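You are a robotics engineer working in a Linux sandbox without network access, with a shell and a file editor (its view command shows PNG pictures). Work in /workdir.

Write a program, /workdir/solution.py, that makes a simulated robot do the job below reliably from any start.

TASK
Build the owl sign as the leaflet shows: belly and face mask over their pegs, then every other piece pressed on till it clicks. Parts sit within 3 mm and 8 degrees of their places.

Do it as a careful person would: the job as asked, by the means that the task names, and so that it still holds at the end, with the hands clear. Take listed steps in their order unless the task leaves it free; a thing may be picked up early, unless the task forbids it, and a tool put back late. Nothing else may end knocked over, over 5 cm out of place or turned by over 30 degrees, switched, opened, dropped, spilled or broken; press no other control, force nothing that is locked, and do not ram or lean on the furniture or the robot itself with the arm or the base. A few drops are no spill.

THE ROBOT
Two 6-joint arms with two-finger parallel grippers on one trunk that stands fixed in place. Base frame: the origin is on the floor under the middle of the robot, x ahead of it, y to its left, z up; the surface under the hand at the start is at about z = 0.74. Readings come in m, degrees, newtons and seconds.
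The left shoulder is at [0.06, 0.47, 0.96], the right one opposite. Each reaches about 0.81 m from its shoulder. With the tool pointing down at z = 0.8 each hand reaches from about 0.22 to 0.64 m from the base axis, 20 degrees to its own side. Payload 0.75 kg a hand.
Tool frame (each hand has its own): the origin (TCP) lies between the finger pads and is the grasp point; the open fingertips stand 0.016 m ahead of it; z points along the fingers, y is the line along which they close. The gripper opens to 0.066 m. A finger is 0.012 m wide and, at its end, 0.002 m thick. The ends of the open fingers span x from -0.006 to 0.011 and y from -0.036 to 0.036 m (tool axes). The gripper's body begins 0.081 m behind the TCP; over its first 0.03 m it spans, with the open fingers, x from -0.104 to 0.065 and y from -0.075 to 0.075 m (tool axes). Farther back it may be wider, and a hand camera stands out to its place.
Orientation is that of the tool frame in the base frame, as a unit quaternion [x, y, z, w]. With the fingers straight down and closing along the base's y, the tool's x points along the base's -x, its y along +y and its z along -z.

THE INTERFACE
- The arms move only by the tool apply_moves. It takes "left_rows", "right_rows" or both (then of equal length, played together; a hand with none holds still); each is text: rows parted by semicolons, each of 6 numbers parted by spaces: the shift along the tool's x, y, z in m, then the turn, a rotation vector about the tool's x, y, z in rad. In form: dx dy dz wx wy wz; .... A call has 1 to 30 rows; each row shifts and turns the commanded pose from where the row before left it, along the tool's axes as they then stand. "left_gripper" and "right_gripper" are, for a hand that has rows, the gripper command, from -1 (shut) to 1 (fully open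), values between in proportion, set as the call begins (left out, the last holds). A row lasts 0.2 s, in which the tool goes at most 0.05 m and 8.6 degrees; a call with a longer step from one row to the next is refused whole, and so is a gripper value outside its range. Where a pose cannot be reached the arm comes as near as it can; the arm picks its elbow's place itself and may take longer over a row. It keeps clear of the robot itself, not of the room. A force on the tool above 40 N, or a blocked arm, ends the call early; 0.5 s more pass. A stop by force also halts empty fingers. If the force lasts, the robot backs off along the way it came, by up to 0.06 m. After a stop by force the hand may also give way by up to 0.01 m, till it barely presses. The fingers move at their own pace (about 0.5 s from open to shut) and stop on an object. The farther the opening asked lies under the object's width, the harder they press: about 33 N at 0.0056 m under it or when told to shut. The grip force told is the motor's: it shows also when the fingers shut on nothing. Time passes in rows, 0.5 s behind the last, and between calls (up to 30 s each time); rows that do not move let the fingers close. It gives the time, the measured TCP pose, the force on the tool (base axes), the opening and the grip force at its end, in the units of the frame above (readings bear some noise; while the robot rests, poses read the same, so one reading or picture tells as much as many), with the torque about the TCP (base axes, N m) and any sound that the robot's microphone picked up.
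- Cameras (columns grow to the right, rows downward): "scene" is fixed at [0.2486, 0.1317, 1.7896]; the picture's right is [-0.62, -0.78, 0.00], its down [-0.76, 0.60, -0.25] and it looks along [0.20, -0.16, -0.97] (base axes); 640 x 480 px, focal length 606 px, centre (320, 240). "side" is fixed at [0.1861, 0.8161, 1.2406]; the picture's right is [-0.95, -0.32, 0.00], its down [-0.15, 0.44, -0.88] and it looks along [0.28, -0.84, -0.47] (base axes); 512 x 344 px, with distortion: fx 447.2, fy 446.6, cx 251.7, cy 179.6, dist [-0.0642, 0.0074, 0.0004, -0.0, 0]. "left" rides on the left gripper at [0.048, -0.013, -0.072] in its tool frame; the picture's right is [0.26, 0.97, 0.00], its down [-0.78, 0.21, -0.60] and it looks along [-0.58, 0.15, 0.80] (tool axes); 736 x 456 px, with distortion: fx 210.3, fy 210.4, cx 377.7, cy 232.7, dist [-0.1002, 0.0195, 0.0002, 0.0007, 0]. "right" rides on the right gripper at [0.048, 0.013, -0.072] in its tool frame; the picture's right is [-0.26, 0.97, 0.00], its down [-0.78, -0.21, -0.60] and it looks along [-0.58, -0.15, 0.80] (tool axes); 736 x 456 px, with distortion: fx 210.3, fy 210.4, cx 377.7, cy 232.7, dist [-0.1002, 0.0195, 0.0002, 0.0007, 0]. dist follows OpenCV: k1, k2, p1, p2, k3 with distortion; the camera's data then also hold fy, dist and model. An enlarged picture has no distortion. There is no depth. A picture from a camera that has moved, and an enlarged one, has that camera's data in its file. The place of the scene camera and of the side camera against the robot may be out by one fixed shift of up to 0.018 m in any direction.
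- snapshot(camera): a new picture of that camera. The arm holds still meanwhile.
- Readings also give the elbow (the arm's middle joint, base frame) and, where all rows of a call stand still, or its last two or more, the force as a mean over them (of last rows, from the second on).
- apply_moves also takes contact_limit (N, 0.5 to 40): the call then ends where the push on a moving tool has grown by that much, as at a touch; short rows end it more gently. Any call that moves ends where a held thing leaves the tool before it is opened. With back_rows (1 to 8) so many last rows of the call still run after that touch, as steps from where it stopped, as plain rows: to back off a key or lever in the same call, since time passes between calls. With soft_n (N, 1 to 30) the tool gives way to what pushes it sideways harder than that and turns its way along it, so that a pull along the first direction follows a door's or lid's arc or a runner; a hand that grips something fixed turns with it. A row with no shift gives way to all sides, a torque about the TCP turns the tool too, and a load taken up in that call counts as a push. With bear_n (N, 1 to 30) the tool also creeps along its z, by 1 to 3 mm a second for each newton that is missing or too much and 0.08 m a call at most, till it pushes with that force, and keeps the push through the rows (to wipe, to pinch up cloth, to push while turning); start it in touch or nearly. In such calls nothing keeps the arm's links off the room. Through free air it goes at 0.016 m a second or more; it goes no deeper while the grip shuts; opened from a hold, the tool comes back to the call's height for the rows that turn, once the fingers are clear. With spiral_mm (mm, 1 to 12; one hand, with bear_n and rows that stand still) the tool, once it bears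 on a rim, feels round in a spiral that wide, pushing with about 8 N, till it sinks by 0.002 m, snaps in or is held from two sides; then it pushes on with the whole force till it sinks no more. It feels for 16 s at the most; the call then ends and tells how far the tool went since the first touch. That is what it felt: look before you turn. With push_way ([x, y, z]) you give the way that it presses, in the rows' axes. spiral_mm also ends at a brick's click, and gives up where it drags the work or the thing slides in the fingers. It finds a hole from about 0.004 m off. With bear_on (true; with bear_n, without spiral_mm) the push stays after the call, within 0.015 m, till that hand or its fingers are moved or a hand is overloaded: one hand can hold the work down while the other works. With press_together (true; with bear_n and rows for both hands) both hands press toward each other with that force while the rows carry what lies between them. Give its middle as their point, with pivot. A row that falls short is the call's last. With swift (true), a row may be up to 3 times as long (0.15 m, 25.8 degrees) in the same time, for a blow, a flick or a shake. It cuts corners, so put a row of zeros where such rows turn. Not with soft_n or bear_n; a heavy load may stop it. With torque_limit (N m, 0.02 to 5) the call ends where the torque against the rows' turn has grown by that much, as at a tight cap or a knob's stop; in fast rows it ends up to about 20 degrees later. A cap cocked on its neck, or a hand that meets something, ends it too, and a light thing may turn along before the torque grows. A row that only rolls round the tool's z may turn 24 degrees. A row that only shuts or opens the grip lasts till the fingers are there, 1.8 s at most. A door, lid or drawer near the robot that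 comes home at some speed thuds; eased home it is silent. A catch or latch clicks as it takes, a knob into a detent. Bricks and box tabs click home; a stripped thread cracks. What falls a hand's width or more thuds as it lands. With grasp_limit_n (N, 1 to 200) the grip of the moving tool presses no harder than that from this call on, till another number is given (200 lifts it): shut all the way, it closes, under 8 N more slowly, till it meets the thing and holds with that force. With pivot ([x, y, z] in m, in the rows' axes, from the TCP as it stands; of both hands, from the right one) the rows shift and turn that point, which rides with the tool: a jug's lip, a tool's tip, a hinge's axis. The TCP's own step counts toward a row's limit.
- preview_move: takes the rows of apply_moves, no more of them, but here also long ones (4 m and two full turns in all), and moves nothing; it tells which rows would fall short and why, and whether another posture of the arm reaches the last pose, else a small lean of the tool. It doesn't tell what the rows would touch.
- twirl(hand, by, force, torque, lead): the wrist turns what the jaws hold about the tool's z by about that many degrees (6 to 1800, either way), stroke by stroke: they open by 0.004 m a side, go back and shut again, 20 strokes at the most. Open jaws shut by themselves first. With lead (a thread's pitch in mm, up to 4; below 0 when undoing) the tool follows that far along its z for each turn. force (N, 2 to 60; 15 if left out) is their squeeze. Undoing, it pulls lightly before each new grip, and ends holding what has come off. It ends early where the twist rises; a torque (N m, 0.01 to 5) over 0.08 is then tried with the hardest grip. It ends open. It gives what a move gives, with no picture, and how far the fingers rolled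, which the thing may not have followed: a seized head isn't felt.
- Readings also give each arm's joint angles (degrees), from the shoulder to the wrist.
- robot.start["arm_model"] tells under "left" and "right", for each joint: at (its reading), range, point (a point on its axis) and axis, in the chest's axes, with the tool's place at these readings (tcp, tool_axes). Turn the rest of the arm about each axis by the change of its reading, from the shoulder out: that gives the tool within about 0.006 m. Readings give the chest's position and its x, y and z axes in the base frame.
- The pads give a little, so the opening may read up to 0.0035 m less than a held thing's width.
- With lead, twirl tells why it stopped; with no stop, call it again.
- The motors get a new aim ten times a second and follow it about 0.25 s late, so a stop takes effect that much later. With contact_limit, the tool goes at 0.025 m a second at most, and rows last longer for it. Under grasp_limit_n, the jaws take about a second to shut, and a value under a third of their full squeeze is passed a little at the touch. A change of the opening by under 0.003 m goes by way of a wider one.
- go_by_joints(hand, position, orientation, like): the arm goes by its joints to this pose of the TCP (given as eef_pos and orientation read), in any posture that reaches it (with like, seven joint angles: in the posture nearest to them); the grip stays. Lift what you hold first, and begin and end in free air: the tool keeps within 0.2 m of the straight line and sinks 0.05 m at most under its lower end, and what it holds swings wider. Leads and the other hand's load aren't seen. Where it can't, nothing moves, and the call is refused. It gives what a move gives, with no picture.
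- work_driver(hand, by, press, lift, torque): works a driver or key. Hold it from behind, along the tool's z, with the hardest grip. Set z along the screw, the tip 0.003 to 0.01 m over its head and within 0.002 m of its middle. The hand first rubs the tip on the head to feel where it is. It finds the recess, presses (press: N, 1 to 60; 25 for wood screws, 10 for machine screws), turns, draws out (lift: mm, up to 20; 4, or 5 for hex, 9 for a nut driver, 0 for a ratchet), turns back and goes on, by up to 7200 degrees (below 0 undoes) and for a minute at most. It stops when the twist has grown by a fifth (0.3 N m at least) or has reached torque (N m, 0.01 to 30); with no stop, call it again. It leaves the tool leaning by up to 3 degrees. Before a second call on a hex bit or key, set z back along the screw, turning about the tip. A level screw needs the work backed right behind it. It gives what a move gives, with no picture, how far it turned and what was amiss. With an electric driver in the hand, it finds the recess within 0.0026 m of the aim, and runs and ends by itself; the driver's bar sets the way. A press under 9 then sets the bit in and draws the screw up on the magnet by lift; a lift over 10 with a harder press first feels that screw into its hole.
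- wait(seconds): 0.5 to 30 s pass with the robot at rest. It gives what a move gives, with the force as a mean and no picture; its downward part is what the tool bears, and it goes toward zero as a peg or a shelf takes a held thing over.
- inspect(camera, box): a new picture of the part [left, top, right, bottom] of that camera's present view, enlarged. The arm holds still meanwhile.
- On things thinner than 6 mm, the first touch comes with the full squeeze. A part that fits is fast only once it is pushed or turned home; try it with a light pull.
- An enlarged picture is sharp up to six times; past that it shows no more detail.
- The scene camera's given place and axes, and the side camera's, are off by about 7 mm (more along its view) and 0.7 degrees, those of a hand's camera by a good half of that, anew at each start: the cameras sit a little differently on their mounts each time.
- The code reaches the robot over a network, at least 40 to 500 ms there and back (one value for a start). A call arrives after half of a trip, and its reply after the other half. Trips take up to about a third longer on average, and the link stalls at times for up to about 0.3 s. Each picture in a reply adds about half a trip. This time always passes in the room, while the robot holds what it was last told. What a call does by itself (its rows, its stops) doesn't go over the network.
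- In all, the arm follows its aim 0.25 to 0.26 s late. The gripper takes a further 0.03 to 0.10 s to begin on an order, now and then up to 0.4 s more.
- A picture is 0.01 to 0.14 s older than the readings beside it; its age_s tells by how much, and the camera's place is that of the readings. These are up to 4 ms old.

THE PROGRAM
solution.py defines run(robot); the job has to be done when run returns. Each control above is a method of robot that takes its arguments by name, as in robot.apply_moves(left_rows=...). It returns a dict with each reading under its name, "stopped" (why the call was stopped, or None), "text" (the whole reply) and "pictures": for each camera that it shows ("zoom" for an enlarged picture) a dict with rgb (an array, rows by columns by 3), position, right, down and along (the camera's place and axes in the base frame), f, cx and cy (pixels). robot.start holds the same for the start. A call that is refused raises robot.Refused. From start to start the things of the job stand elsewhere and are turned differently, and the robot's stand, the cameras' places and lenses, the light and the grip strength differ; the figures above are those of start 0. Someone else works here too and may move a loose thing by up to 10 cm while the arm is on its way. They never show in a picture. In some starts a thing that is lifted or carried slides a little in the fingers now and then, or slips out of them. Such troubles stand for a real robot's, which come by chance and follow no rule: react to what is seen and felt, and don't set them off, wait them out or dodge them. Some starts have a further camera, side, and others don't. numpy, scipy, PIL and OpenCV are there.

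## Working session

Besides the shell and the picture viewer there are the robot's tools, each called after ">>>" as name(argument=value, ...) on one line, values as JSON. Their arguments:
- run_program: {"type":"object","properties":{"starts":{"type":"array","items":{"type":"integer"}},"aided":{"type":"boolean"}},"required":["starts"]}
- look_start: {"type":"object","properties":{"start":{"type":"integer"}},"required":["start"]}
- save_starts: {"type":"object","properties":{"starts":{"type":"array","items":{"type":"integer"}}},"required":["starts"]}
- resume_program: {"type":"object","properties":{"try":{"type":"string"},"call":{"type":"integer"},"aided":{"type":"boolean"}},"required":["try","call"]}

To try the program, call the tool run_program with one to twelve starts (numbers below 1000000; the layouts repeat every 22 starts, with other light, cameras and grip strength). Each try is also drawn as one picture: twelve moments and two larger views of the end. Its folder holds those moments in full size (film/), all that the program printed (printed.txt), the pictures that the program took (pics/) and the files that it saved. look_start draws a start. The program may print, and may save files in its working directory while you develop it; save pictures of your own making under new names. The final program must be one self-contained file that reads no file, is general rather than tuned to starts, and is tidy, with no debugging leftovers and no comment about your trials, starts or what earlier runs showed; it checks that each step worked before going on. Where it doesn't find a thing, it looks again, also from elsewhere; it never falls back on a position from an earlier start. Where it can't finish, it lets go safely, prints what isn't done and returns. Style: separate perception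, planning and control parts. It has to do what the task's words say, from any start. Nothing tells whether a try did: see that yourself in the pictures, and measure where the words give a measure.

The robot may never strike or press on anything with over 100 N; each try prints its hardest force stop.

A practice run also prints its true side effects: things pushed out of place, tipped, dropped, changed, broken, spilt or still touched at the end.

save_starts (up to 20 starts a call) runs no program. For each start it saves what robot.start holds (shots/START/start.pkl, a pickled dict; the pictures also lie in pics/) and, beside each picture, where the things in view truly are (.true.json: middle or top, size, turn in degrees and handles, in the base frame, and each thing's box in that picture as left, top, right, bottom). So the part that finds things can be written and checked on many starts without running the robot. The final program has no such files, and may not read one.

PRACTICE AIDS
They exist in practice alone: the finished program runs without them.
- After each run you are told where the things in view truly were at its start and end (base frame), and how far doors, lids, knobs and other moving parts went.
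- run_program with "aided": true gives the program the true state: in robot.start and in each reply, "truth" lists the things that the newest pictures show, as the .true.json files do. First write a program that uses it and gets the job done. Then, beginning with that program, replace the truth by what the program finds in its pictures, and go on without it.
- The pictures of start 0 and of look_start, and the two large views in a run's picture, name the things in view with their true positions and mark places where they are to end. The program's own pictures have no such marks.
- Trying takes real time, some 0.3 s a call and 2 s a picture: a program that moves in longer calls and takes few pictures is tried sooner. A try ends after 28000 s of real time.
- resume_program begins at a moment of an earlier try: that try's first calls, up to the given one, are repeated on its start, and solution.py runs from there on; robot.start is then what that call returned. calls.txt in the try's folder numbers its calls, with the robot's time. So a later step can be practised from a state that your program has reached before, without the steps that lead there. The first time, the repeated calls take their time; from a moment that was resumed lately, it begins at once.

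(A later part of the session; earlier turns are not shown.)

```bash
cd /workdir && cat src/a_geometry.py src/b_models.py
```

```text
import copy
import functools
import itertools

import numpy as np
import cv2
from scipy.spatial.transform import Rotation

MM = 0.001
UP = np.array([0.0, 0.0, 1.0])


# ----------------------------------------------------------------------------
# Geometry: poses are 4 x 4 matrices, lengths are metres, angles are radians
# ----------------------------------------------------------------------------

def turn(vector):
    return cv2.Rodrigues(np.asarray(vector, float))[0]


def turn_vector(matrix):
    return Rotation.from_matrix(matrix).as_rotvec()


def make_pose(position=(0, 0, 0), axes=None):
    pose = np.eye(4)
    pose[:3, 3] = position
    if axes is not None:
        pose[:3, :3] = axes
    return pose


def flat_pose(x, y, z, yaw=0.0):
    return make_pose((x, y, z), turn(yaw * UP))


def inverse(pose):
    return np.linalg.inv(pose)


def apply(pose, points):
    return np.asarray(points) @ pose[:3, :3].T + pose[:3, 3]


def apply_each(poses, points):
    """The points as carried by each of the poses."""
    return points @ np.swapaxes(poses[..., :3, :3], -1, -2) + poses[..., None, :3, 3]


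def shifted(poses, shift):
    poses = np.array(poses)
    poses[..., :3, 3] += shift
    return poses


def nudged(pose, step):
    """The pose shifted by step[:3] and turned about its own origin by step[3:]."""
    return make_pose(pose[:3, 3] + step[:3], turn(step[3:]) @ pose[:3, :3])


def difference(pose, base):
    """The step that nudges base onto pose."""
    return np.r_[pose[:3, 3] - base[:3, 3], turn_vector(pose[:3, :3] @ base[:3, :3].T)]


def yaw_of(pose):
    return np.arctan2(pose[1, 0] - pose[0, 1], pose[0, 0] + pose[1, 1])


def tilt_of(pose):
    return np.arccos(np.clip(pose[2, 2], -1, 1))


def levelled(pose):
    return flat_pose(*pose[:3, 3], yaw_of(pose))


def angle_between(a, b):
    return np.arccos(np.clip(np.sum(unit(a) * unit(b), -1), -1, 1))


def wrapped(angle):
    return (angle + np.pi) % (2 * np.pi) - np.pi


def norm(vectors):
    return np.linalg.norm(vectors, axis=-1)


def unit(vectors):
    return vectors / np.maximum(norm(vectors), 1e-12)[..., None]


def with_z(points, z):
    points = np.asarray(points, float)
    return np.concatenate([points, np.broadcast_to(z, points.shape[:-1])[..., None]], -1)


def centroid(corners):
    """The middle and the area of a polygon."""
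    moments = cv2.moments(np.asarray(corners, np.float32))
    return np.array([moments["m10"], moments["m01"]]) / max(moments["m00"], 1e-9), moments["m00"]


# Flat shapes are signed distance functions of points in millimetres.

def ellipse(x, y, a, b=None):
    radii = np.array([a, b or a], float)

    def distance(p):
        q = (p - (x, y)) / radii + 1e-9
        return norm(q) * (norm(q) - 1) / norm(q / radii)
    return distance


def polygon(corners, radius=0.0):
    """A polygon, or a line if it has two corners, widened by radius."""
    corners = np.asarray(corners, float)

    def distance(p):
        nearest = np.full(p.shape[:-1], np.inf)
        inside = np.zeros(p.shape[:-1], bool)
        for a, b in zip(corners, np.roll(corners, -1, 0)):
            edge, q = b - a, p - a
            along = np.clip(q @ edge / (edge @ edge), 0, 1)
            nearest = np.minimum(nearest, norm(q - along[..., None] * edge))
            if edge[1]:
                inside ^= (((a[1] > p[..., 1]) != (b[1] > p[..., 1]))
                           & (q[..., 0] < q[..., 1] * edge[0] / edge[1]))
        return np.where(inside, -nearest, nearest) - radius
    return distance


def box(x, y, width, height, radius=0.0):
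    def distance(p):
        q = np.abs(p - (x, y)) - (width / 2 - radius, height / 2 - radius)
        return norm(np.maximum(q, 0)) + np.minimum(q.max(-1), 0) - radius
    return distance


def star(x, y, radius, waist=0.42):
    angles = np.pi / 2 + np.arange(10) * np.pi / 5
    radii = radius * np.tile([1, waist], 5)
    return polygon(np.c_[x + radii * np.cos(angles), y + radii * np.sin(angles)])


def union(*shapes):
    return lambda p: np.min([shape(p) for shape in shapes], axis=0)


def without(shape, *cuts):
    return lambda p: np.max([shape(p)] + [-cut(p) for cut in cuts], axis=0)


def mirrored(shape):
    return lambda p: shape(p * (-1, 1))


def slope(shape, p, step=0.01):
    return np.stack([shape(p + d) - shape(p - d) for d in step * np.eye(2)], -1) / (2 * step)


def outlines(shape, extent, spacing):
    """The shape's closed borders, each as evenly spaced points in millimetres."""
    cell = 0.5
    axis = np.arange(-extent, extent, cell)
    inside = shape(np.stack(np.meshgrid(axis, axis), -1)) < 0
    borders = []
    for contour in cv2.findContours(inside.astype(np.uint8), cv2.RETR_LIST, cv2.CHAIN_APPROX_NONE)[0]:
        points = contour[:, 0] * cell - extent
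        if len(points) < 12:
            continue
        for resample in (True, False):
            for _ in range(3):
                points = points - shape(points)[:, None] * unit(slope(shape, points))
            if resample:
                ring = np.vstack([points, points[:1]])
                length = np.r_[0, np.cumsum(norm(np.diff(ring, axis=0)))]
                stops = np.linspace(0, length[-1], max(12, int(length[-1] / spacing)), endpoint=False)
                points = np.c_[np.interp(stops, length, ring[:, 0]), np.interp(stops, length, ring[:, 1])]
        borders.append(points)
    return borders


# ----------------------------------------------------------------------------
# The kit: shapes in millimetres, with z = 0 on a thing's coloured top
# ----------------------------------------------------------------------------

THICKNESS = 10 * MM
PEG_LENGTH = 8 * MM


class Face:
    """A level face of one colour, and the edge of it that pictures show."""

    def __init__(self, shape, top, bottom, edge=None):
        self.shape, self.top, self.bottom, self.edge = shape, top, bottom, edge or shape


class Model:
    """Points and outward normals along the edges of a thing's faces, and along the foot of its wall."""

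    def __init__(self, faces, extent, spacing, shade, feet):
        self.faces, self.shade = faces, shade
        axis = np.arange(-extent, extent, 2 * spacing)
        grid = np.stack(np.meshgrid(axis, axis), -1).reshape(-1, 2)
        rows = []
        for number, face in enumerate(faces):
            face.inner_points = with_z(grid[face.shape(grid) < -2.5], face.top) * MM
            for rank, border in enumerate(sorted(outlines(face.edge, extent, spacing), key=len, reverse=True)):
                normals = unit(slope(face.edge, border))
                aside = 0.5 * normals[:, ::-1] * (-1, 1)
                smooth = np.sum(unit(slope(face.edge, border + aside))
                                * unit(slope(face.edge, border - aside)), 1) > 0.85
                for is_foot in range(2 if feet and rank == 0 else 1):
                    height = face.bottom if is_foot else face.top
                    rows += [(*point * MM, height * MM, *normal, 0, number, (face.top - face.bottom) * MM, is_foot)
                             for point, normal in zip(border[smooth], normals[smooth])]
        rows = np.array(rows)
        self.points, self.normals, self.face_index = rows[:, :3], rows[:, 3:6], rows[:, 6].astype(int)
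        self.wall, self.is_foot = rows[:, 7], rows[:, 8] > 0


class Kind:
    """One sort of piece: its outline, colour, sockets and engraved lines."""

    def __init__(self, name, shape, tint, sockets, cuts=(), lines=(), clicks=True):
        self.name, self.shape, self.tint, self.clicks = name, shape, tint, clicks
        self.engraving = with_z(np.reshape(lines, (-1, 2)), 0.0) * MM
        self.sockets = with_z(sockets, -10.0) * MM
        self.model = Model([Face(without(shape, *cuts), 0, -10)], 80, 1.0, 0.35, feet=True)
        self.ring = with_z(outlines(shape, 80, 2.0)[0], 0.0) * MM
        self.middle, self.area = centroid(self.ring[:, :2] / MM)
        self.middle = with_z(self.middle, 0.0) * MM
        self.radius = norm(self.ring - self.middle).max()

    def solid(self, pose):
        """The lower and the upper ring of the piece at this pose."""
        return apply(pose, np.stack([self.ring - THICKNESS * UP, self.ring]))


WING_SHAPE = polygon([(-6, 27), (0.2, 27.8), (8.1, 13.6), (8.3, -12.9), (0, -31), (-5.7, -20.4), (-9.6, 9)], 8)
FEATHERS = np.array([np.linspace(a, b, 10) for x, tip in ((-8, -3.7), (-1, -0.2), (6, 3.3))
                     for a, b in (((x, 19), (x + 2.5, -3)), ((x + 2.5, -3), (tip, -25.5)))])
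SCALLOPS = [(x + 4.7 * np.cos(a), y - 4.7 * np.sin(a)) for a in np.linspace(0.3, np.pi - 0.3, 7)
            for x, y in ((-11, 8.3), (0, 8.3), (11, 8.3), (-16, -1.7), (-5.5, -1.7), (5.5, -1.7), (16, -1.7))]
BELLY = Kind("belly", ellipse(0, 0, 26, 33), "white", [(0, 16), (0, -16)],
             [ellipse(0, 16, 3.3), ellipse(0, -16, 3.3)], SCALLOPS, clicks=False)
MASK = Kind("face mask", union(ellipse(29, 0, 26.5), ellipse(-29, 0, 26.5), ellipse(0, -12, 17, 27)), "white",
            [(29, 0), (-29, 0), (0, -22)],
            [ellipse(29, 0, 3.3), ellipse(-29, 0, 3.3), box(0, -22, 8.3, 8.3)], clicks=False)
RIGHT_WING = Kind("right wing", WING_SHAPE, "orange", [(0.3, 15.4), (0.3, -18.6)], lines=FEATHERS)
LEFT_WING = Kind("left wing", mirrored(WING_SHAPE), "orange", [(-0.3, 15.4), (-0.3, -18.6)],
                 lines=FEATHERS * (-1, 1))
BEAK = Kind("beak", polygon([(0, 12.84), (9.92, 7.69), (0, -13.04), (-9.92, 7.69)], 1.69), "red", [(0, 2.3)])
EYE = Kind("eye", ellipse(0, 0, 18.5), "yellow", [(0, 0)], [ellipse(0, 0, 9)])
MOON = Kind("moon", without(ellipse(0, 0, 20), ellipse(-16.72, 5.71, 16.43)), "white", [(8, 0)])
BRANCH = Kind("branch", union(box(0, 0, 150, 20, 8), polygon([(53.8, 6), (70, 17)], 4)), "green",
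              [(-52, 0), (36, 0)])
KINDS = (BELLY, MASK, LEFT_WING, RIGHT_WING, BEAK, EYE, MOON, BRANCH)

EAR = polygon([(39.3, 78.2), (64, 100), (64, 44.4)])
BODY = union(ellipse(0, 46, 64, 40), ellipse(0, -18, 50, 64), EAR, mirrored(EAR))
BAR = box(-4, -89, 130, 12, 5)
BASE = box(0, 0, 216, 220, 20)
PADS = [box(x, -27, 14, 56, 6) for x in (-37, 37)]
STARS = union(*[star(x, y, radius + 0.25, 0.43) for x, y, radius in
                [(-85, 85, 7), (0, 99, 4), (-88, 20, 5), (90, 12, 6), (-82, -50, 6), (86, -40, 4)]])
SKY = without(BASE, BODY, BAR)
PLAQUE = Model([Face(SKY, 0, -10, BASE), Face(SKY, 0, 0, lambda p: -STARS(p)), Face(BODY, 3, 0), Face(BAR, 3, 0)],
               115, 2.0, 0.7, feet=False)

PEGS = [(ellipse(x, y, 3), top) for x, y, top in
        [(-29, 46, 21), (29, 46, 21), (0, -20, 11), (0, -52, 11), (-37, -10, 21), (-37, -44, 21), (37, -10, 21),
         (37, -44, 21), (-52, -89, 11), (36, -89, 11)]] + [(box(0, 24, 8, 8), 21), (box(92, 78, 8, 8), 8)]
BOARD = box(0, 0, 270, 680)
LEAFLET = box(125, 0, 250, 420)

# The leaflet's steps: each piece, and where its top ends up on the plaque.
STEPS = [(kind, flat_pose(x * MM, y * MM, z * MM)) for kind, x, y, z in [
    (BELLY, 0, -36, 13), (MASK, 0, 46, 13), (LEFT_WING, -36.7, -25.4, 23), (RIGHT_WING, 36.7, -25.4, 23),
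    (BEAK, 0, 21.7, 23), (EYE, -29, 46, 23), (EYE, 29, 46, 23), (MOON, 84, 78, 10), (BRANCH, 0, -89, 13)]]


def prism(shape, extent, bottom, top, spacing=3.0):
    ring = outlines(shape, extent, spacing)[0]
    return np.stack([with_z(ring, float(bottom)), with_z(ring, float(top))]) * MM


def slab(x, y, bottom, top):
    ring = [(x[0], y[0]), (x[1], y[0]), (x[1], y[1]), (x[0], y[1])]
    return np.stack([with_z(ring, bottom), with_z(ring, top)]) * MM


PLAQUE_LAYERS = [prism(BASE, 115, -10, 0, 8), prism(BODY, 115, 0, 3), prism(BAR, 115, 0, 3)]
PLAQUE_STUDS = [prism(pad, 60, 3, 13) for pad in PADS] + [prism(peg, 100, 0, top) for peg, top in PEGS]
BOARD_THICKNESS = 9 * MM
BOARD_SLAB = slab((-135, 135), (-340, 340), -9.0, 0.0)
LEAFLET_SLAB = slab((0, 250), (-215, 215), 0.0, 270.0)

# The gripper in the tool frame. Each finger is a wedge whose end is a short edge along x.
FULL_OPENING = 0.066
TIP = np.array([3, 0, 16]) * MM
TIP_HALF_WIDTH = 5 * MM
FINGER_SECTIONS = [((16, -2, 8, 0, 2), (-40, -21, 20, 4, 25)), ((-38, -21, 20, 4, 27), (-58, -21, 24, 4, 30)),
                   ((-58, -30, 10, 4, 40), (-70, -60, 10, 4, 60))]
HAND_BLOCKS = [slab((-104, 65), (-75, 75), -81.0, -111.0), slab((35, 62), (-30, 30), -62.0, -81.0),
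               slab((-60, 60), (-60, 60), -111.0, -240.0)]


def finger_solids(opening):
    return [np.array([[(x, side * (opening / 2 / MM + y), z) for x, y in ((x0, y0), (x1, y0), (x1, y1), (x0, y1))]
                      for z, x0, x1, y0, y1 in section]) * MM for section in FINGER_SECTIONS for side in (-1, 1)]
```

```bash
cd /workdir && cat src/c_vision.py src/d_cameras.py src/d_search.py
```

```text
# ----------------------------------------------------------------------------
# Perception: fitting the models to the edges in pictures
# ----------------------------------------------------------------------------

class View:
    """An enlarged picture, which has no distortion, and the pose of its camera."""

    def __init__(self, picture, pose=None):
        self.rgb = np.asarray(picture["rgb"], np.float32)
        self.height, self.width = self.rgb.shape[:2]
        self.focal = np.array([picture["f"], picture.get("fy", picture["f"])], float)
        self.centre = np.array([picture["cx"], picture["cy"]]) - 0.5
        axes = np.array([picture["right"], picture["down"], picture["along"]]).T
        self.given_pose = make_pose(picture["position"], Rotation.from_matrix(axes).as_matrix())
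        self.pose = self.given_pose if pose is None else pose
        self.blocked = np.zeros(self.rgb.shape[:2], np.uint8)

    @property
    def eye(self):
        return self.pose[:3, 3]

    def project(self, points):
        local = (points - self.eye) @ self.pose[:3, :3]
        return self.centre + self.focal * local[..., :2] / np.maximum(local[..., 2:], 0.005)

    def rays(self, pixels):
        return with_z((pixels - self.centre) / self.focal, 1.0) @ self.pose[:3, :3].T

    def on_level(self, pixels, z):
        """Where the rays through these pixels meet the level plane at height z."""
        rays = self.rays(pixels)
        return self.eye + rays * ((z - self.eye[2]) / np.minimum(rays[..., 2:], -0.05))

    def colours(self, pixels):
        pixels = np.asarray(pixels, np.float32)
        grid = pixels if pixels.ndim == 3 else pixels[:, None]
        found = cv2.remap(self.rgb, grid, None, cv2.INTER_LINEAR, borderMode=cv2.BORDER_REPLICATE)
        return found.reshape(pixels.shape[:-1] + (3,))

    def shows(self, pixels, blocked=None, margin=4):
        blocked = self.blocked if blocked is None else blocked
        limit = np.array([self.width, self.height]) - 1
        column, row = np.moveaxis(np.clip(np.rint(pixels), 0, limit).astype(int), -1, 0)
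        return np.all((pixels > margin) & (pixels < limit - margin), -1) & (blocked[row, column] == 0)

    def cover(self, solids, margin=3):
        """The blocked pixels together with those behind these solids, each a lower and an upper ring."""
        blocked = np.zeros_like(self.blocked)
        for rings in solids:
            lower, upper = np.clip(self.project(rings), -5000, 5000).round().astype(np.int32)
            for ring in (lower, upper):
                cv2.fillPoly(blocked, [ring], 1)
            for wall in np.stack([lower, upper, np.roll(upper, 1, 0), np.roll(lower, 1, 0)], 1):
                cv2.fillConvexPoly(blocked, wall, 1)
        return cv2.dilate(blocked, np.ones((2 * margin + 1,) * 2, np.uint8)) | self.blocked


def log_colour(rgb):
    return np.log(rgb + 14.0)


def likeness(colours, reference, shade):
    """From 0 to 1, how well log colours agree with a reference that may be shaded by this much."""
    gap = colours - reference
    brightness = gap.mean(-1)
    hue = norm(gap - brightness[..., None])
    return np.exp(-0.5 * ((hue / 0.17) ** 2 + (brightness / shade) ** 2))


class Edges:
    """Points of a model's outline and where one view shows them."""

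    def __init__(self, view, blocked, model, pose, reach):
        self.view = view
        normals = model.normals @ pose[:3, :3].T
        sight = unit(view.eye - apply(pose, model.points))
        facing = np.sum(normals * sight, -1)
        points = model.points
        world = apply(pose, points)
        pixels = view.project(world)
        tangents = view.project(world + MM * np.cross(pose[:3, 2], normals)) - pixels
        across = unit(tangents[:, ::-1] * (-1, 1))
        scale = view.focal[0] / np.maximum((world - view.eye) @ view.pose[:3, 2], 0.005)
        wall_shows = facing * model.wall * scale > 3.5
        keep = view.shows(pixels, blocked) & (~model.is_foot | wall_shows) & (sight @ pose[:3, 2] > 0.15)
        self.index = np.flatnonzero(keep)
        self.points, self.across, self.scale = points[keep], across[keep], scale[keep]
        self.is_foot = model.is_foot[keep]
        self.pixels, self.strength = pixels[keep], np.zeros(len(self.index))
        if len(self.index):
            self._search(model, self._face_colours(model, pose, blocked), reach)

    def _face_colours(self, model, pose, blocked):
        colours = []
        for face in model.faces:
            pixels = self.view.project(apply(pose, face.inner_points))
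            pixels = pixels[self.view.shows(pixels, blocked)]
            colours.append(np.median(log_colour(self.view.colours(pixels)), 0) if len(pixels) else np.zeros(3))
        return np.array(colours)[model.face_index[self.index]]

    def _search(self, model, face_colours, reach):
        """Along each normal, take the best step from the face's colour to any other."""
        reach = np.clip(reach * self.scale, 2.5, 45)[:, None]
        half = int(np.ceil(reach.max())) + 6
        steps = np.arange(-half, half + 1.0)
        line = self.pixels[:, None] + steps[:, None] * self.across[:, None]
        along = self.across[:, None, ::-1] * (-1, 1)
        profile = np.mean([self.view.colours(line + side * along) for side in (-1, 0, 1)], 0)
        logs = log_colour(profile)
        at = lambda values, offset: values[:, 6 + offset:len(steps) - 6 + offset]
        change = norm(np.gradient(profile, axis=1))
        like = likeness(logs, face_colours[:, None], model.shade)
        inside = np.maximum(at(like, -2), at(like, -3))
        outside = (at(like, 2) + at(like, 4) + at(like, 6)) / 3
        darkness = np.clip((face_colours.max() - at(logs, -2).max(-1)) / 0.8, 0, 1)
        brightening = at(logs, 2).mean(-1) > at(logs, -2).mean(-1)
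        fitting = np.where(self.is_foot[:, None], darkness * brightening, inside * (1 - 0.7 * outside))
        contrast = norm(at(logs, 2) - at(logs, -2))
        peak = (at(change, 0) >= at(change, -1)) & (at(change, 0) > at(change, 1))
        sharpness = at(change, 0) / (at(change, 0) + 5)
        score = fitting * peak * sharpness * np.minimum(contrast / 0.4, 1)
        offsets = steps[6:-6]
        best = np.argmax(score * np.exp(-0.7 * (offsets / reach) ** 2) * (np.abs(offsets) <= reach + 0.5), 1)
        rows = np.arange(len(best))
        before, middle, after = (at(change, k)[rows, best] for k in (-1, 0, 1))
        fraction = np.clip(0.5 * (before - after) / np.minimum(before - 2 * middle + after, -1e-6), -0.5, 0.5)
        self.strength = np.clip(score[rows, best] / 0.25 - 0.2, 0, 1)
        self.pixels = self.pixels + (offsets[best] + fraction)[:, None] * self.across

    def misses(self, pose):
        """How many pixels the outline lies outside the found edges at this pose."""
        return np.sum((self.view.project(apply(pose, self.points)) - self.pixels) * self.across, -1)


class Fit:
    """A pose, the share of the visible outline that confirms it, and its uncertainty."""

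    def __init__(self, pose, support=0.0, count=0, error=np.inf, covariance=None):
        self.pose, self.support, self.count, self.error = pose, support, count, error
        self.covariance = np.eye(6) if covariance is None else covariance


def fit_edges(model, views, pose, reach, leeway, solids=(), prior=None):
    """Refine a pose that is within reach of the truth.

    leeway holds the six standard deviations by which the pose is expected to differ from the prior.
    """
    prior = pose if prior is None else prior
    stiffness = np.diag(1 / np.square(leeway))
    blocked = [view.cover(solids) for view in views]
    probes = np.diag([1e-5] * 3 + [1e-4] * 3)
    reaches = [reach]
    while reaches[-1] > 0.8 * MM:
        reaches.append(reaches[-1] * 0.55)
    for reach in reaches + reaches[-1:]:
        edges = [Edges(view, mask, model, pose, reach) for view, mask in zip(views, blocked)]
        is_foot, scale, strength = (np.concatenate([getattr(e, name) for e in edges])
                                    for name in ("is_foot", "scale", "strength"))
        if np.sum(strength > 0.5) < 8:
            return Fit(pose)
        misses = lambda at: np.concatenate([e.misses(at) for e in edges])
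        residual = misses(pose)
        jacobian = np.stack([(misses(nudged(pose, p)) - residual) / p.sum() for p in probes], 1)
        for width in (1.2, 0.7, 0.45):
            limit = np.maximum(width * np.minimum(reach * scale, 45), 1.3)
            trust = strength * np.where(is_foot, 0.3, 1.0) * np.maximum(1 - (residual / limit) ** 2, 0) ** 2
            weight = trust / np.maximum(0.5, 0.25 * limit) ** 2
            normal = jacobian.T @ (weight[:, None] * jacobian) + stiffness
            step = -np.linalg.solve(normal, jacobian.T @ (weight * residual) + stiffness @ difference(pose, prior))
            pose = nudged(pose, step)
            residual = misses(pose)
    agrees = (np.abs(residual) < np.maximum(1.0, 0.25 * MM * scale)) & (strength > 0.3)
    tops = ~is_foot
    support = (np.sum(agrees & tops) + 0.3 * np.sum(agrees & is_foot)) / (tops.sum() + 0.3 * is_foot.sum())
    error = np.sqrt(np.sum(trust * residual ** 2) / max(trust.sum(), 1e-6))
    return Fit(pose, support, int(np.sum(agrees & tops)), error, np.linalg.inv(normal))


# ----------------------------------------------------------------------------
# Perception: taking pictures
# ----------------------------------------------------------------------------

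class Camera:
    """Takes enlarged pictures of chosen parts of a camera's view."""

    def __init__(self, robot, name):
        self.robot, self.name = robot, name
        picture = robot.start["pictures"][name]
        self.lens = View(picture)
        self.distortion = np.array(picture.get("dist", np.zeros(5)), float)
        self.size = np.array([self.lens.width, self.lens.height], float)

    def pixels(self, local):
        """Where the plain, distorted picture shows these points of the camera's frame."""
        flat = np.clip(local[:, :2] / np.maximum(local[:, 2:], 0.01), -1.7, 1.7)
        squared = np.sum(flat ** 2, 1, keepdims=True)
        k1, k2, _, _, k3 = self.distortion
        return self.lens.centre + self.lens.focal * flat * (1 + squared * (k1 + squared * (k2 + squared * k3)))

    def enlarge(self, low, high):
        span = self.size * np.clip(np.max((high - low) / self.size), 1 / 6, 1)
        corner = np.clip((low + high - span) / 2, 0, self.size - span)
        box = np.rint(np.r_[corner, corner + span]).astype(int).tolist()
        return View(self.robot.inspect(camera=self.name, box=box)["pictures"]["zoom"])

    def mosaic(self, local, zoom):
        """One view of all these points of the camera's frame, pieced together from enlarged pictures."""
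        pixels = self.pixels(local)
        low, high = np.clip(pixels.min(0), 0, self.size), np.clip(pixels.max(0), 0, self.size)
        counts = np.maximum(np.ceil((high - low) * zoom / self.size), 1).astype(int)
        cell = (high - low) / counts
        tiles = [self.enlarge(low + cell * place - 3, low + cell * (place + np.ones(2)) + 3)
                 for place in np.ndindex(*counts)]
        whole = copy.copy(tiles[0])
        corners = np.array([(np.array([[0, 0], [t.width, t.height]]) - t.centre) / t.focal for t in tiles])
        whole.centre = -corners[:, 0].min(0) * whole.focal
        whole.width, whole.height = (corners[:, 1].max(0) * whole.focal + whole.centre).astype(int)
        whole.rgb = np.zeros((whole.height, whole.width, 3), np.float32)
        whole.blocked = np.ones((whole.height, whole.width), np.uint8)
        for tile in tiles:
            scale = whole.focal / tile.focal
            warp = np.c_[np.diag(scale), whole.centre - scale * tile.centre]
            for source, target in ((tile.rgb, whole.rgb), (tile.blocked, whole.blocked)):
                cv2.warpAffine(source, warp, (whole.width, whole.height), target, borderMode=cv2.BORDER_TRANSPARENT)
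        return whole


# ----------------------------------------------------------------------------
# Perception: finding things whose place is not known
# ----------------------------------------------------------------------------

WORK_LOW, WORK_HIGH = np.array([0.16, -0.58]), np.array([0.86, 0.58])

# For each colour: how to weigh the log colours, the range in which its pieces stand out, and their hues.
TINTS = {"orange": ((1, -0.8, -0.2), (0.22, 0.75), (25, 70)), "red": ((1, -1, 0), (0.25, 0.9), (-30, 28)),
         "yellow": ((0.3, 0.7, -1), (0.35, 1.1), (68, 105)), "green": ((-0.7, 1, -0.3), (0.08, 0.4), (100, 170)),
         "white": ((0, 0.2, 0.8), (4.5, 5.58), None)}


class Plan:
    """A view redrawn as from straight above, true for things at height z."""

    def __init__(self, view, z, cell, low=WORK_LOW, high=WORK_HIGH):
        self.low, self.z, self.cell = np.asarray(low), z, cell
        columns, rows = np.ceil((high - self.low) / cell).astype(int)
        pixels = view.project(self.points(np.stack(np.meshgrid(np.arange(columns), np.arange(rows)), -1)))
        self.seen = view.shows(pixels)
        self.logs = log_colour(view.colours(pixels))

    def points(self, cells):
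        return with_z(self.low + np.asarray(cells) * self.cell, self.z)

    def cells(self, points):
        return (points[..., :2] - self.low) / self.cell

    def channel(self, weights):
        return self.logs @ np.array(weights, np.float32)

    def match(self, values, pattern, extent, yaws):
        """The flat pose at which a pattern of weights agrees best with the values."""
        axis = np.arange(-int(extent / self.cell), int(extent / self.cell) + 1) * self.cell / MM
        kernel = pattern(np.stack(np.meshgrid(axis, axis), -1)).astype(np.float32)
        values = np.where(self.seen, values, 0).astype(np.float32)

        def best_at(yaw):
            warp = cv2.getRotationMatrix2D((len(axis) // 2,) * 2, -np.degrees(yaw), 1)
            agreement = cv2.filter2D(values, -1, cv2.warpAffine(kernel, warp, kernel.shape),
                                     borderType=cv2.BORDER_CONSTANT)
            _, score, _, cell = cv2.minMaxLoc(agreement)
            return score, cell, yaw
        yaw = max(map(best_at, yaws))[2]
        _, cell, yaw = max(map(best_at, yaw + np.linspace(-0.6, 0.6, 9) * (yaws[1] - yaws[0])))
        return flat_pose(*self.points(cell), yaw)

    def blobs(self, tint, smallest, largest, allowed):
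        """The borders, in cells, of patches of this colour with an area in the range, in square millimetres."""
        weights, span, _ = TINTS[tint]
        values = cv2.GaussianBlur(self.channel(weights), (0, 0), 0.6)
        for level in np.linspace(*span, 24 if tint == "white" else 12):
            patches = ((values > level) & self.seen).astype(np.uint8)
            patches = cv2.morphologyEx(patches, cv2.MORPH_OPEN, np.ones((2, 2), np.uint8))
            borders, family = cv2.findContours(patches, cv2.RETR_CCOMP, cv2.CHAIN_APPROX_NONE)
            for border, links in zip(borders, family[0] if borders else ()):
                if links[3] < 0 and smallest < cv2.contourArea(border) * (self.cell / MM) ** 2 < largest:
                    if allowed(self.points(border[:, 0].mean(0))):
                        yield border[:, 0] - 0.5


def rim(shape, width):
    """Weights of 1 just inside a shape and -1 just outside."""
    return lambda p: -np.sign(shape(p)) * (np.abs(shape(p)) < width)


def find_plaque(view, z):
    plan = Plan(view, z, 3 * MM)
    blueness = np.clip((plan.channel((-1, 0, 1)) - 0.1) / 0.15, -1, 1)
    guess = plan.match(blueness, lambda p: -np.sign(SKY(p)) * (BASE(p) < 12), 0.165, np.radians(np.arange(0, 360, 6)))
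    return fit_edges(PLAQUE, [view], guess, 6 * MM, [0.02, 0.02, 0.03, 0.03, 0.03, 0.1])


def find_board(view, z):
    plan = Plan(view, z, 2.5 * MM)
    greyness = plan.channel((-1, 0, 1))
    greyness = np.clip(greyness - cv2.blur(np.minimum(greyness, -0.1), (25, 25)), -0.06, 0.06)
    return plan.match(greyness, rim(BOARD, 12), 0.38, np.radians(np.arange(-90, 90, 3)))


def find_leaflet(view, z):
    """The pose of the middle of the leaflet's front edge, with x toward its back."""
    plan = Plan(view, z, 3 * MM)
    whiteness = plan.channel((-1, 0, 2))
    whiteness = np.clip(whiteness - np.median(whiteness[plan.seen]), -0.1, 0.7)
    return plan.match(whiteness, lambda p: rim(LEAFLET, 12)(p) * (p[..., 0] < 30), 0.23,
                      np.radians(np.arange(-60, 60, 3)))


TRIAL_TILTS = np.array([(0.0, 0.0, 0.0)] + [(tilt * np.cos(way), tilt * np.sin(way), 0) for tilt in (0.25, 0.5, 0.72)
                                            for way in np.arange(8) * np.pi / 4])
TRIAL_AXES = np.array([[turn(tilt) @ turn(yaw * UP) for yaw in np.arange(48) * np.pi / 24] for tilt in TRIAL_TILTS])


def guess_poses(kind, plan, border, eye):
    """Poses that would show the piece with this border, the likeliest first, and how many mm each is off."""
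    centre = centroid(border)[0]
    reach = int(1.3 * kind.radius / plan.cell) + 4
    away = np.ones((2 * reach + 1,) * 2, np.uint8)
    local = np.clip(np.rint(border - centre).astype(int) + reach, 0, 2 * reach)
    away[local[:, 1], local[:, 0]] = 0
    gaps = cv2.distanceTransform(away, cv2.DIST_L2, 3) * plan.cell / MM
    middle = plan.points(centre)
    sight = (middle - eye) / (middle - eye)[2]
    rings = (kind.ring[::1 + len(kind.ring) // 60] - kind.middle) @ np.swapaxes(TRIAL_AXES, -1, -2)
    cells = np.clip(np.rint((rings - rings[..., 2:] * sight)[..., :2] / plan.cell).astype(int) + reach, 0, 2 * reach)
    misses = np.sqrt(np.mean(gaps[cells[..., 1], cells[..., 0]] ** 2, -1))
    misses += 0.35 * norm(TRIAL_TILTS)[:, None]
    guesses = []
    for _ in range(4):
        tilt, yaw = np.unravel_index(np.argmin(misses), misses.shape)
        axes = TRIAL_AXES[tilt, yaw]
        guesses.append((misses[tilt, yaw], make_pose(middle - axes @ kind.middle, axes)))
        apart = np.abs(wrapped((np.arange(48) - yaw) * np.pi / 24)) * (kind is not EYE)
        misses[(norm(TRIAL_TILTS - TRIAL_TILTS[tilt]) < 0.45)[:, None] & (apart < 0.8)] = np.inf
    return guesses


def seen_logs(view, points, blocked=None):
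    pixels = view.project(points)
    pixels = pixels[view.shows(pixels, blocked)]
    return log_colour(view.colours(pixels)) if len(pixels) else np.zeros((0, 3))


def has_tint(kind, colour):
    red, green = -np.diff(colour)
    hues = TINTS[kind.tint][2]
    if hues is None:
        return np.hypot(red, green) < 0.42 and colour.mean() > 4.2
    return np.hypot(red, green) > 0.25 and hues[0] < np.degrees(np.arctan2(green, red)) < hues[1]


def merit(kind, view, fit, blocked=None):
    """How well a fit explains the picture, about 1 at best: edges, colour, dark walls and engraving count."""
    model, pose = kind.model, fit.pose
    top = seen_logs(view, apply(pose, model.faces[0].inner_points), blocked)
    if len(top) < 5 or not has_tint(kind, np.median(top, 0)):
        return 0.0
    score = fit.support - 0.3 * min(fit.error, 1)
    lines = seen_logs(view, apply(pose, kind.engraving), blocked)
    if len(lines) > 10:
        score += np.clip(top.mean() - lines.mean(), -0.1, 0.3)
    points, normals = apply(pose, model.points[model.is_foot]), model.normals[model.is_foot] @ pose[:3, :3].T
    facing = np.sum(normals * unit(view.eye - points), 1)
    for chosen, offset, dark in ((facing > 0.25, 0.0, True), (facing < -0.05, 1.3 * MM, False)):
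        down = 0.5 if dark else 0.0
        beside = seen_logs(view, (points + (1 - down) * THICKNESS * pose[:3, 2] + offset * normals)[chosen], blocked)
        wrong = (beside[:, 1] < min(np.median(top[:, 1]) - 0.2, 4.35)) != dark
        score -= 0.3 * wrong.sum() / len(points)
    return score


def right_way_up(kind, views, pose, blocked=None):
    """The belly's outline is the same both ways round; its scallops tell which way it lies."""
    if kind is not BELLY:
        return pose
    ways = [pose, pose @ flat_pose(0, 0, 0, np.pi)]
    brightness = np.zeros(2)
    for view in views:
        pixels = view.project(np.array([apply(way, kind.engraving) for way in ways]))
        brightness += np.sum(log_colour(view.colours(pixels)).mean(-1) * view.shows(pixels, blocked).all(0), 1)
    return ways[np.argmin(brightness)]


def find_pieces(kinds, view, z, allowed):
    """The loose pieces of these kinds in the view, as (merit, kind, pose), the surest first."""
    plan = Plan(view, z, MM)
    found = []
    for kind in kinds:
        spots = []
        for border in plan.blobs(kind.tint, 0.4 * kind.area, 1.3 * kind.area, allowed):
            spots.append(guess_poses(kind, plan, border, view.eye))
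        spots.sort(key=lambda guesses: guesses[0][0])
        tried = []
        for guesses in spots:
            place = apply(guesses[0][1], kind.middle)
            if guesses[0][0] > 3 or len(tried) == 4 or any(norm(place - other) < 0.012 for other in tried):
                continue
            tried.append(place)
            fits = [fit_edges(kind.model, [view], pose, 3 * MM, [0.01, 0.01, 0.005, 0.15, 0.15, 0.3])
                    for miss, pose in guesses if miss < guesses[0][0] + 1.2]
            for fit in fits:
                fit.pose = right_way_up(kind, [view], fit.pose)
            best = max(fits, key=lambda fit: merit(kind, view, fit) - 0.1 * tilt_of(fit.pose))
            found.append((merit(kind, view, best), kind, best.pose))
    pieces = []
    for candidate in sorted(found, key=lambda piece: -piece[0]):
        if candidate[0] > 0.4 and all(norm(candidate[2][:2, 3] - other[2][:2, 3]) > 0.015 for other in pieces):
            pieces.append(candidate)
    return pieces
```

```bash
cd /workdir && cat src/e_kinematics.py src/f_world.py src/g_planner.py
```

```text
# ----------------------------------------------------------------------------
# Planning: the arms' kinematics
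# ----------------------------------------------------------------------------

WRIST_TO_TOOL = np.array([[0.0, 0, 1], [0, 1, 0], [-1, 0, 0]])
ELBOW_OFFSET = np.arctan2(0.06, 0.3)


def about(axis, angles):
    """Turns about the x, y or z axis, one for each angle."""
    angles = np.asarray(angles, float)
    i, j = (axis + 1) % 3, (axis + 2) % 3
    matrices = np.zeros(angles.shape + (3, 3))
    matrices[..., axis, axis] = 1
    matrices[..., i, i] = matrices[..., j, j] = np.cos(angles)
    matrices[..., j, i], matrices[..., i, j] = np.sin(angles), -np.sin(angles)
    return matrices


def tool_axes(heading, lean):
    """Fingers down, leaning toward the heading; with a lean above 0 the camera is on the low side."""
    return about(2, heading) @ about(1, -np.asarray(lean)) @ np.diag([-1.0, 1, -1])


class Chain:
    """Waist, shoulder, elbow, forearm roll, wrist pitch and wrist roll of one arm."""

    def __init__(self, model, chest):
        points = np.array(model["point"]) + chest
        self.shoulder = points[1]
        self.upper, self.fore = norm(points[3] - points[1]), norm(points[5] - points[3])
        self.hand = norm(np.array(model["tcp"]) + chest - points[5])
        self.limits = np.radians(np.delete(model["range"], 2, 0))

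    def forward(self, joints):
        waist, shoulder, elbow, roll, pitch, twist = joints
        upper = about(2, waist) @ about(1, shoulder + ELBOW_OFFSET - np.pi / 2)
        fore = about(2, waist) @ about(1, shoulder + elbow - np.pi / 2)
        axes = fore @ about(0, roll) @ about(1, pitch) @ about(0, twist) @ WRIST_TO_TOOL
        position = self.shoulder + self.upper * upper[:, 0] + self.fore * fore[:, 0] + self.hand * axes[:, 2]
        return make_pose(position, axes)

    def wrist(self, poses):
        """The wrist's place from the shoulder."""
        return poses[..., :3, 3] - self.hand * poses[..., :3, 2] - self.shoulder

    def spare_reach(self, poses):
        return self.upper + self.fore - norm(self.wrist(poses))

    def joints(self, poses):
        wrist = self.wrist(poses)
        waist = np.arctan2(wrist[..., 1], wrist[..., 0])
        bend = np.arccos(np.clip((norm(wrist) ** 2 - self.upper ** 2 - self.fore ** 2)
                                 / (2 * self.upper * self.fore), -1, 1))
        rise = (np.arctan2(wrist[..., 2], norm(wrist[..., :2]))
                + np.arctan2(self.fore * np.sin(bend), self.upper + self.fore * np.cos(bend)))
        fore = about(2, waist) @ about(1, bend - rise)
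        m = np.swapaxes(fore, -1, -2) @ poses[..., :3, :3] @ WRIST_TO_TOOL.T
        return np.stack([waist, np.pi / 2 - rise - ELBOW_OFFSET, bend + ELBOW_OFFSET,
                         np.arctan2(m[..., 1, 0], -m[..., 2, 0]), np.arccos(np.clip(m[..., 0, 0], -1, 1)),
                         np.arctan2(m[..., 0, 1], m[..., 0, 2])], -1)

    def strain(self, poses):
        """A cost that grows as poses near the arm's bounds; it is infinite for those beyond."""
        joints = np.degrees(self.joints(poses))
        bend, roll, pitch = joints[..., 2] - np.degrees(ELBOW_OFFSET), np.abs(joints[..., 3]), joints[..., 4]
        margin = np.minimum(joints - np.degrees(self.limits[:, 0]), np.degrees(self.limits[:, 1]) - joints).min(-1)
        cost = (np.maximum(50 - bend, 0) / 22) ** 2 + (np.maximum(32 - pitch, 0) / 12) ** 2 + (roll / 70) ** 2
        cost += (np.maximum(18 - margin, 0) / 10) ** 2
        return np.where((bend > 18) & (pitch > 14) & (roll < 105) & (margin > 7), cost, np.inf)


# ----------------------------------------------------------------------------
# Planning: what is known of the table
# ----------------------------------------------------------------------------

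class Piece:
    def __init__(self, kind, pose):
        self.kind, self.pose = kind, pose

    @property
    def middle(self):
        return apply(self.pose, self.kind.middle)

    def solid(self):
        return self.kind.solid(self.pose)


class World:
    """The poses of the things on the table, and which of the leaflet's steps are done."""

    def __init__(self, plaque, board, leaflet):
        self.plaque, self.board, self.leaflet = plaque, board, leaflet
        self.table = board[2, 3] - BOARD_THICKNESS
        self.loose, self.done = [], []

    def standing(self, without=None):
        """The solids that may hide edges from a camera."""
        return ([apply(self.plaque, stud) for stud in PLAQUE_STUDS]
                + [kind.solid(self.plaque @ place) for kind, place in self.done]
                + [piece.solid() for piece in self.loose if piece is not without])

    def relief(self, without=None):
        ground = [apply(self.board, BOARD_SLAB), apply(self.leaflet, LEAFLET_SLAB)]
        ground += [apply(self.plaque, layer) for layer in PLAQUE_LAYERS]
        return Relief(self.table, ground + self.standing(without))


class Relief:
    """The height of whatever stands on the table, on a millimetre grid."""

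    LOW, HIGH = np.array([0.05, -0.75]), np.array([0.95, 0.75])

    def __init__(self, table, solids):
        self.heights = np.full(((self.HIGH - self.LOW) / MM).astype(int)[::-1], table, np.float32)
        for rings in solids:
            cells = self.cells(rings)
            corner, (width, height) = cells.min((0, 1)), np.ptp(cells, axis=(0, 1)) + 1
            covered = np.zeros((height, width), np.uint8)
            for ring in cells - corner:
                cv2.fillPoly(covered, [ring], 1)
            top = rings[np.argmax(rings[..., 2].mean(1))]
            a, b, c = np.linalg.lstsq(with_z((top[:, :2] - self.LOW) / MM - corner, 1.0), top[:, 2], rcond=None)[0]
            plane = np.clip(a * np.arange(width) + b * np.arange(height)[:, None] + c, table, rings[..., 2].max())
            patch = self.heights[corner[1]:corner[1] + height, corner[0]:corner[0] + width]
            np.maximum(patch, plane * covered, out=patch)

    def cells(self, points):
        return np.clip(np.rint((points[..., :2] - self.LOW) / MM), 0,
                       np.array(self.heights.shape[::-1]) - 1).astype(np.int32)

    def at(self, points):
        cells = self.cells(points)
        return self.heights[cells[..., 1], cells[..., 0]]

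    def widened(self, margin):
        wider = copy.copy(self)
        wider.heights = cv2.dilate(self.heights, np.ones((2 * round(margin / MM) + 1,) * 2, np.uint8))
        return wider

    def clearance(self, points):
        """How far the lowest of each set of points lies over what is under it."""
        return np.min(points[..., 2] - self.at(points), -1)


# ----------------------------------------------------------------------------
# Planning: grasps, places to put a piece down, pressing poses and paths
# ----------------------------------------------------------------------------

def surface_points(rings, fractions, per_side):
    """Points on the walls of a four-sided solid."""
    levels = rings[0] + np.reshape(fractions, (-1, 1, 1)) * (rings[1] - rings[0])
    steps = np.arange(per_side)[:, None, None, None] / per_side
    return (levels + steps * (np.roll(levels, 1, 1) - levels)).reshape(-1, 3)


FINGER_POINTS = np.vstack([surface_points(rings, [0, 0.06, 0.15, 0.3, 0.55, 1], 2) for rings in finger_solids(0)[:2]])
FINGER_SIDES = np.repeat([[0, -0.5, 0], [0, 0.5, 0]], len(FINGER_POINTS) // 2, 0)
HAND_POINTS = np.vstack([surface_points(rings, [0, 1], 5 if rank == 0 else 2) for rank, rings in enumerate(HAND_BLOCKS)])


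def finger_points(openings):
    return FINGER_POINTS + np.asarray(openings)[..., None, None] * FINGER_SIDES


# For each kind: where the fingertips' middle may go in mm, the direction of closing in degrees, and a cost.
GRIPS = {
    BELLY: [((0, 0), angle, abs(angle) / 40) for angle in (-24, -12, 0, 12, 24)],
    MASK: [((29 * side, 0), 90 + side * angle, max(0, abs(angle - 12) - 15) / 20)
           for side in (-1, 1) for angle in (-6, 3, 12, 21, 30, 38)],
    RIGHT_WING: [((-0.5, y), 0, abs(y - 6) / 12) for y in (-2, 6, 11)],
    LEFT_WING: [((0.5, y), 0, abs(y - 6) / 12) for y in (-2, 6, 11)],
    BEAK: [((-0.9 * side, 3.2), -25.6 * side, 0) for side in (-1, 1)] + [((0, 7.2), 0, 0.4), ((0, 0), 90, 1.0)],
    EYE: [((0, 0), angle, 0) for angle in range(0, 180, 15)],
    MOON: [((9, -3.1), 161.1, 0)] + [((0, 0), 71.1 + angle, 0.3 + abs(angle) / 20) for angle in (-10, 0, 10)],
    BRANCH: [((x, 0), 90, (x / 55) ** 2) for x in (-60, -45, -30, -15, 0, 15, 30, 40)],
}
LEANS = np.radians(np.arange(-40, 46, 5))
FINGER_ROOM = 5 * MM
REGRASP_COST = 3.0


def tool_at(tip, axes):
    """The tool's pose with the middle of its fingertips at this point."""
    return make_pose(tip - axes @ TIP, axes)


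class Grasps:
    """All ways to hold a kind of piece: the tool's pose in the piece's frame, the width held and a cost."""

    def __init__(self, kind):
        poses, widths, costs = [], [], []
        lowest = (4 if kind is BELLY else 2) * MM - THICKNESS
        for point, angle, cost in GRIPS[kind]:
            frame = flat_pose(*np.multiply(point, MM), 0, np.radians(angle - 90))
            ring = apply(inverse(frame), kind.ring)
            span = ring[np.abs(ring[:, 0]) < TIP_HALF_WIDTH, 1]
            for heading, lean in itertools.product((0, np.pi), LEANS):
                height = lowest + (0.8 if kind is BELLY else 1) * TIP_HALF_WIDTH * abs(np.sin(lean))
                poses.append(frame @ tool_at((0, (span.max() + span.min()) / 2, height), tool_axes(heading, lean)))
                widths.append(np.ptp(span))
                costs.append(cost + 0.5 * (lean / 0.5) ** 2)
        self.poses, self.widths, self.costs = np.array(poses), np.array(widths), np.array(costs)


GRASPS = {kind: Grasps(kind) for kind in KINDS}


def opening_for(width):
    return np.minimum(width + 2 * FINGER_ROOM, FULL_OPENING)


def release_height(kind):
    """How far over its seat a piece may be let go."""
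    return {BELLY: 4 * MM, MASK: 5 * MM}.get(kind, 2 * MM)


class Pick:
    """A planned grasp: which arm, the tool's pose, the width it closes on, and the cost of the whole step."""

    def __init__(self, cost=np.inf, arm=None, pose=None, width=0.0):
        self.cost, self.arm, self.pose, self.width = cost, arm, pose, width


class Planner:
    """Chooses how to bring one piece to its place, given the table as it is."""

    def __init__(self, world, arms, piece, place):
        self.world, self.arms, self.piece, self.kind = world, arms, piece, piece.kind
        self.goal = world.plaque @ place
        self.relief = world.relief(without=piece)
        self.near, self.far = self.relief.widened(2 * MM), self.relief.widened(8 * MM)
        self.grasps = GRASPS[self.kind]

    def hand_cost(self, arm, poses):
        """The cost of the arm's posture and of the room left under the hand."""
        cost = np.maximum(arm.strain(poses), arm.strain(shifted(poses, 0.04 * UP)))
        usable = np.isfinite(cost)
        room = self.far.clearance(apply_each(poses[usable], HAND_POINTS))
        cost[usable] += np.where(room > 3 * MM, (np.maximum(0.02 - room, 0) / 0.012) ** 2, np.inf)
        return cost

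    def sight_cost(self, arm, poses, normal):
        slant = angle_between(poses[..., :3, :3] @ (arm.mount[:3, 3] - TIP), normal)
        return np.where(slant < np.radians(73), (np.maximum(slant - 0.6, 0) / 0.5) ** 2, np.inf)

    def placing_cost(self, arm, grasps, widths):
        poses = shifted(self.goal @ grasps, release_height(self.kind) * UP)
        dip = -self.relief.clearance(apply_each(poses, finger_points(widths + 3 * MM)))
        close = -self.near.clearance(apply_each(poses, finger_points(widths + 3 * MM)))
        cost = np.where(dip < 3 * MM, np.maximum(dip, 0) / MM + 0.15 * np.maximum(close, 0) / MM, np.inf)
        return cost + self.hand_cost(arm, poses) + 1.5 * self.sight_cost(arm, poses, UP)

    def picking(self, arm):
        """For each grasp, the tool's best pose at the piece as it lies, and its cost."""
        grasps, normal = self.grasps, self.piece.pose[:3, 2]
        fingers = finger_points(opening_for(grasps.widths))
        best_cost, best_poses = np.full(len(grasps.costs), np.inf), self.piece.pose @ grasps.poses
        for step in (0, -4.5 * MM, 4.5 * MM):
            poses = self.piece.pose @ grasps.poses
            rolls = np.cross(poses[:, :3, 1], normal) * np.arcsin(step / grasps.widths)[:, None]
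            tips = apply_each(poses, TIP[None])[:, 0] + abs(step) / 2 * normal
            poses[:, :3, :3] = Rotation.from_rotvec(rolls).as_matrix() @ poses[:, :3, :3]
            poses[:, :3, 3] = tips - poses[:, :3, :3] @ TIP
            rise = np.maximum(1.5 * MM - self.near.clearance(apply_each(poses, fingers)), 0)
            poses = shifted(poses, rise[:, None] * UP)
            cost = np.where(rise + abs(step) < 5 * MM, (rise / MM) ** 2 / 6 + abs(step) / MM / 3, np.inf)
            cost += grasps.costs + self.hand_cost(arm, poses) + 0.5 * self.sight_cost(arm, poses, normal)
            better = cost < best_cost
            best_cost[better], best_poses[better] = cost[better], poses[better]
        return best_poses, best_cost

    def onward_costs(self):
        return {arm: self.placing_cost(arm, self.grasps.poses, self.grasps.widths) for arm in self.arms}

    def rests(self):
        """Free, flat places for the piece to lie, and the cost of going on from each."""
        grid = np.stack(np.meshgrid(np.arange(0.27, 0.64, 0.03), np.arange(-0.42, 0.43, 0.04)), -1).reshape(-1, 2)
        spots = with_z(grid, self.relief.at(grid) + THICKNESS)
        spots = spots[spots[:, 2] < self.world.board[2, 3] + THICKNESS + MM]
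        turns = np.array([flat_pose(0, 0, 0, yaw) @ make_pose(-self.kind.middle) for yaw in np.arange(12) * np.pi / 6])
        poses = np.concatenate([shifted(turns, spot) for spot in spots])
        ring = self.kind.ring[::3]
        around = np.vstack([ring + margin * unit(with_z(slope(self.kind.shape, ring[:, :2] / MM), 0.0))
                            for margin in (-8 * MM, 0, 8 * MM, 16 * MM, 24 * MM)])
        heights = self.relief.at(apply_each(poses, around)) - poses[:, None, 2, 3] + THICKNESS
        poses = poses[(heights.max(1) < MM) & (heights[:, :3 * len(ring)].min(1) > -MM)]
        cost = np.full(len(poses), np.inf)
        for arm, onward in self.onward_costs.items():
            total = onward + self.grasps.costs
            for index in np.argsort(total)[:10]:
                if np.isfinite(total[index]):
                    cost = np.minimum(cost, total[index] + self.hand_cost(arm, poses @ self.grasps.poses[index]))
        cost += 2 * (norm(poses[:, :2, 3] - self.piece.pose[:2, 3]) + norm(poses[:, :2, 3] - self.goal[:2, 3]))
        order = np.argsort(cost)[:400]
        return poses[order], cost[order]

    def best_rest(self, arm, grasp):
        """The best place to lay the piece down when it is held like this, and the cost from there on."""
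        poses, onward = self.rests
        cost = onward + self.hand_cost(arm, poses @ grasp)
        return (cost.min(), poses[np.argmin(cost)]) if len(cost) else (np.inf, None)

    def pick(self, favourite=None):
        """The best grasp, for bringing the piece straight to its place or by way of a rest."""
        options, best = [], Pick()
        for arm in self.arms:
            poses, cost = self.picking(arm)
            if favourite is not None:
                turning = angle_between(poses[:, :3, 0], favourite.pose[:3, 0])
                cost += np.minimum(2 * turning, 1.5) if arm is favourite.arm else 3
            options.append((arm, poses, cost))
            total = cost + self.onward_costs[arm]
            index = np.argmin(total)
            if total[index] < best.cost:
                best = Pick(total[index], arm, poses[index], self.grasps.widths[index])
        for arm, poses, cost in options:
            for index in np.argsort(cost)[:12]:
                if cost[index] + REGRASP_COST < best.cost:
                    total = cost[index] + REGRASP_COST + self.best_rest(arm, self.grasps.poses[index])[0]
                    if total < best.cost:
                        best = Pick(total, arm, poses[index], self.grasps.widths[index])
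        return best
```

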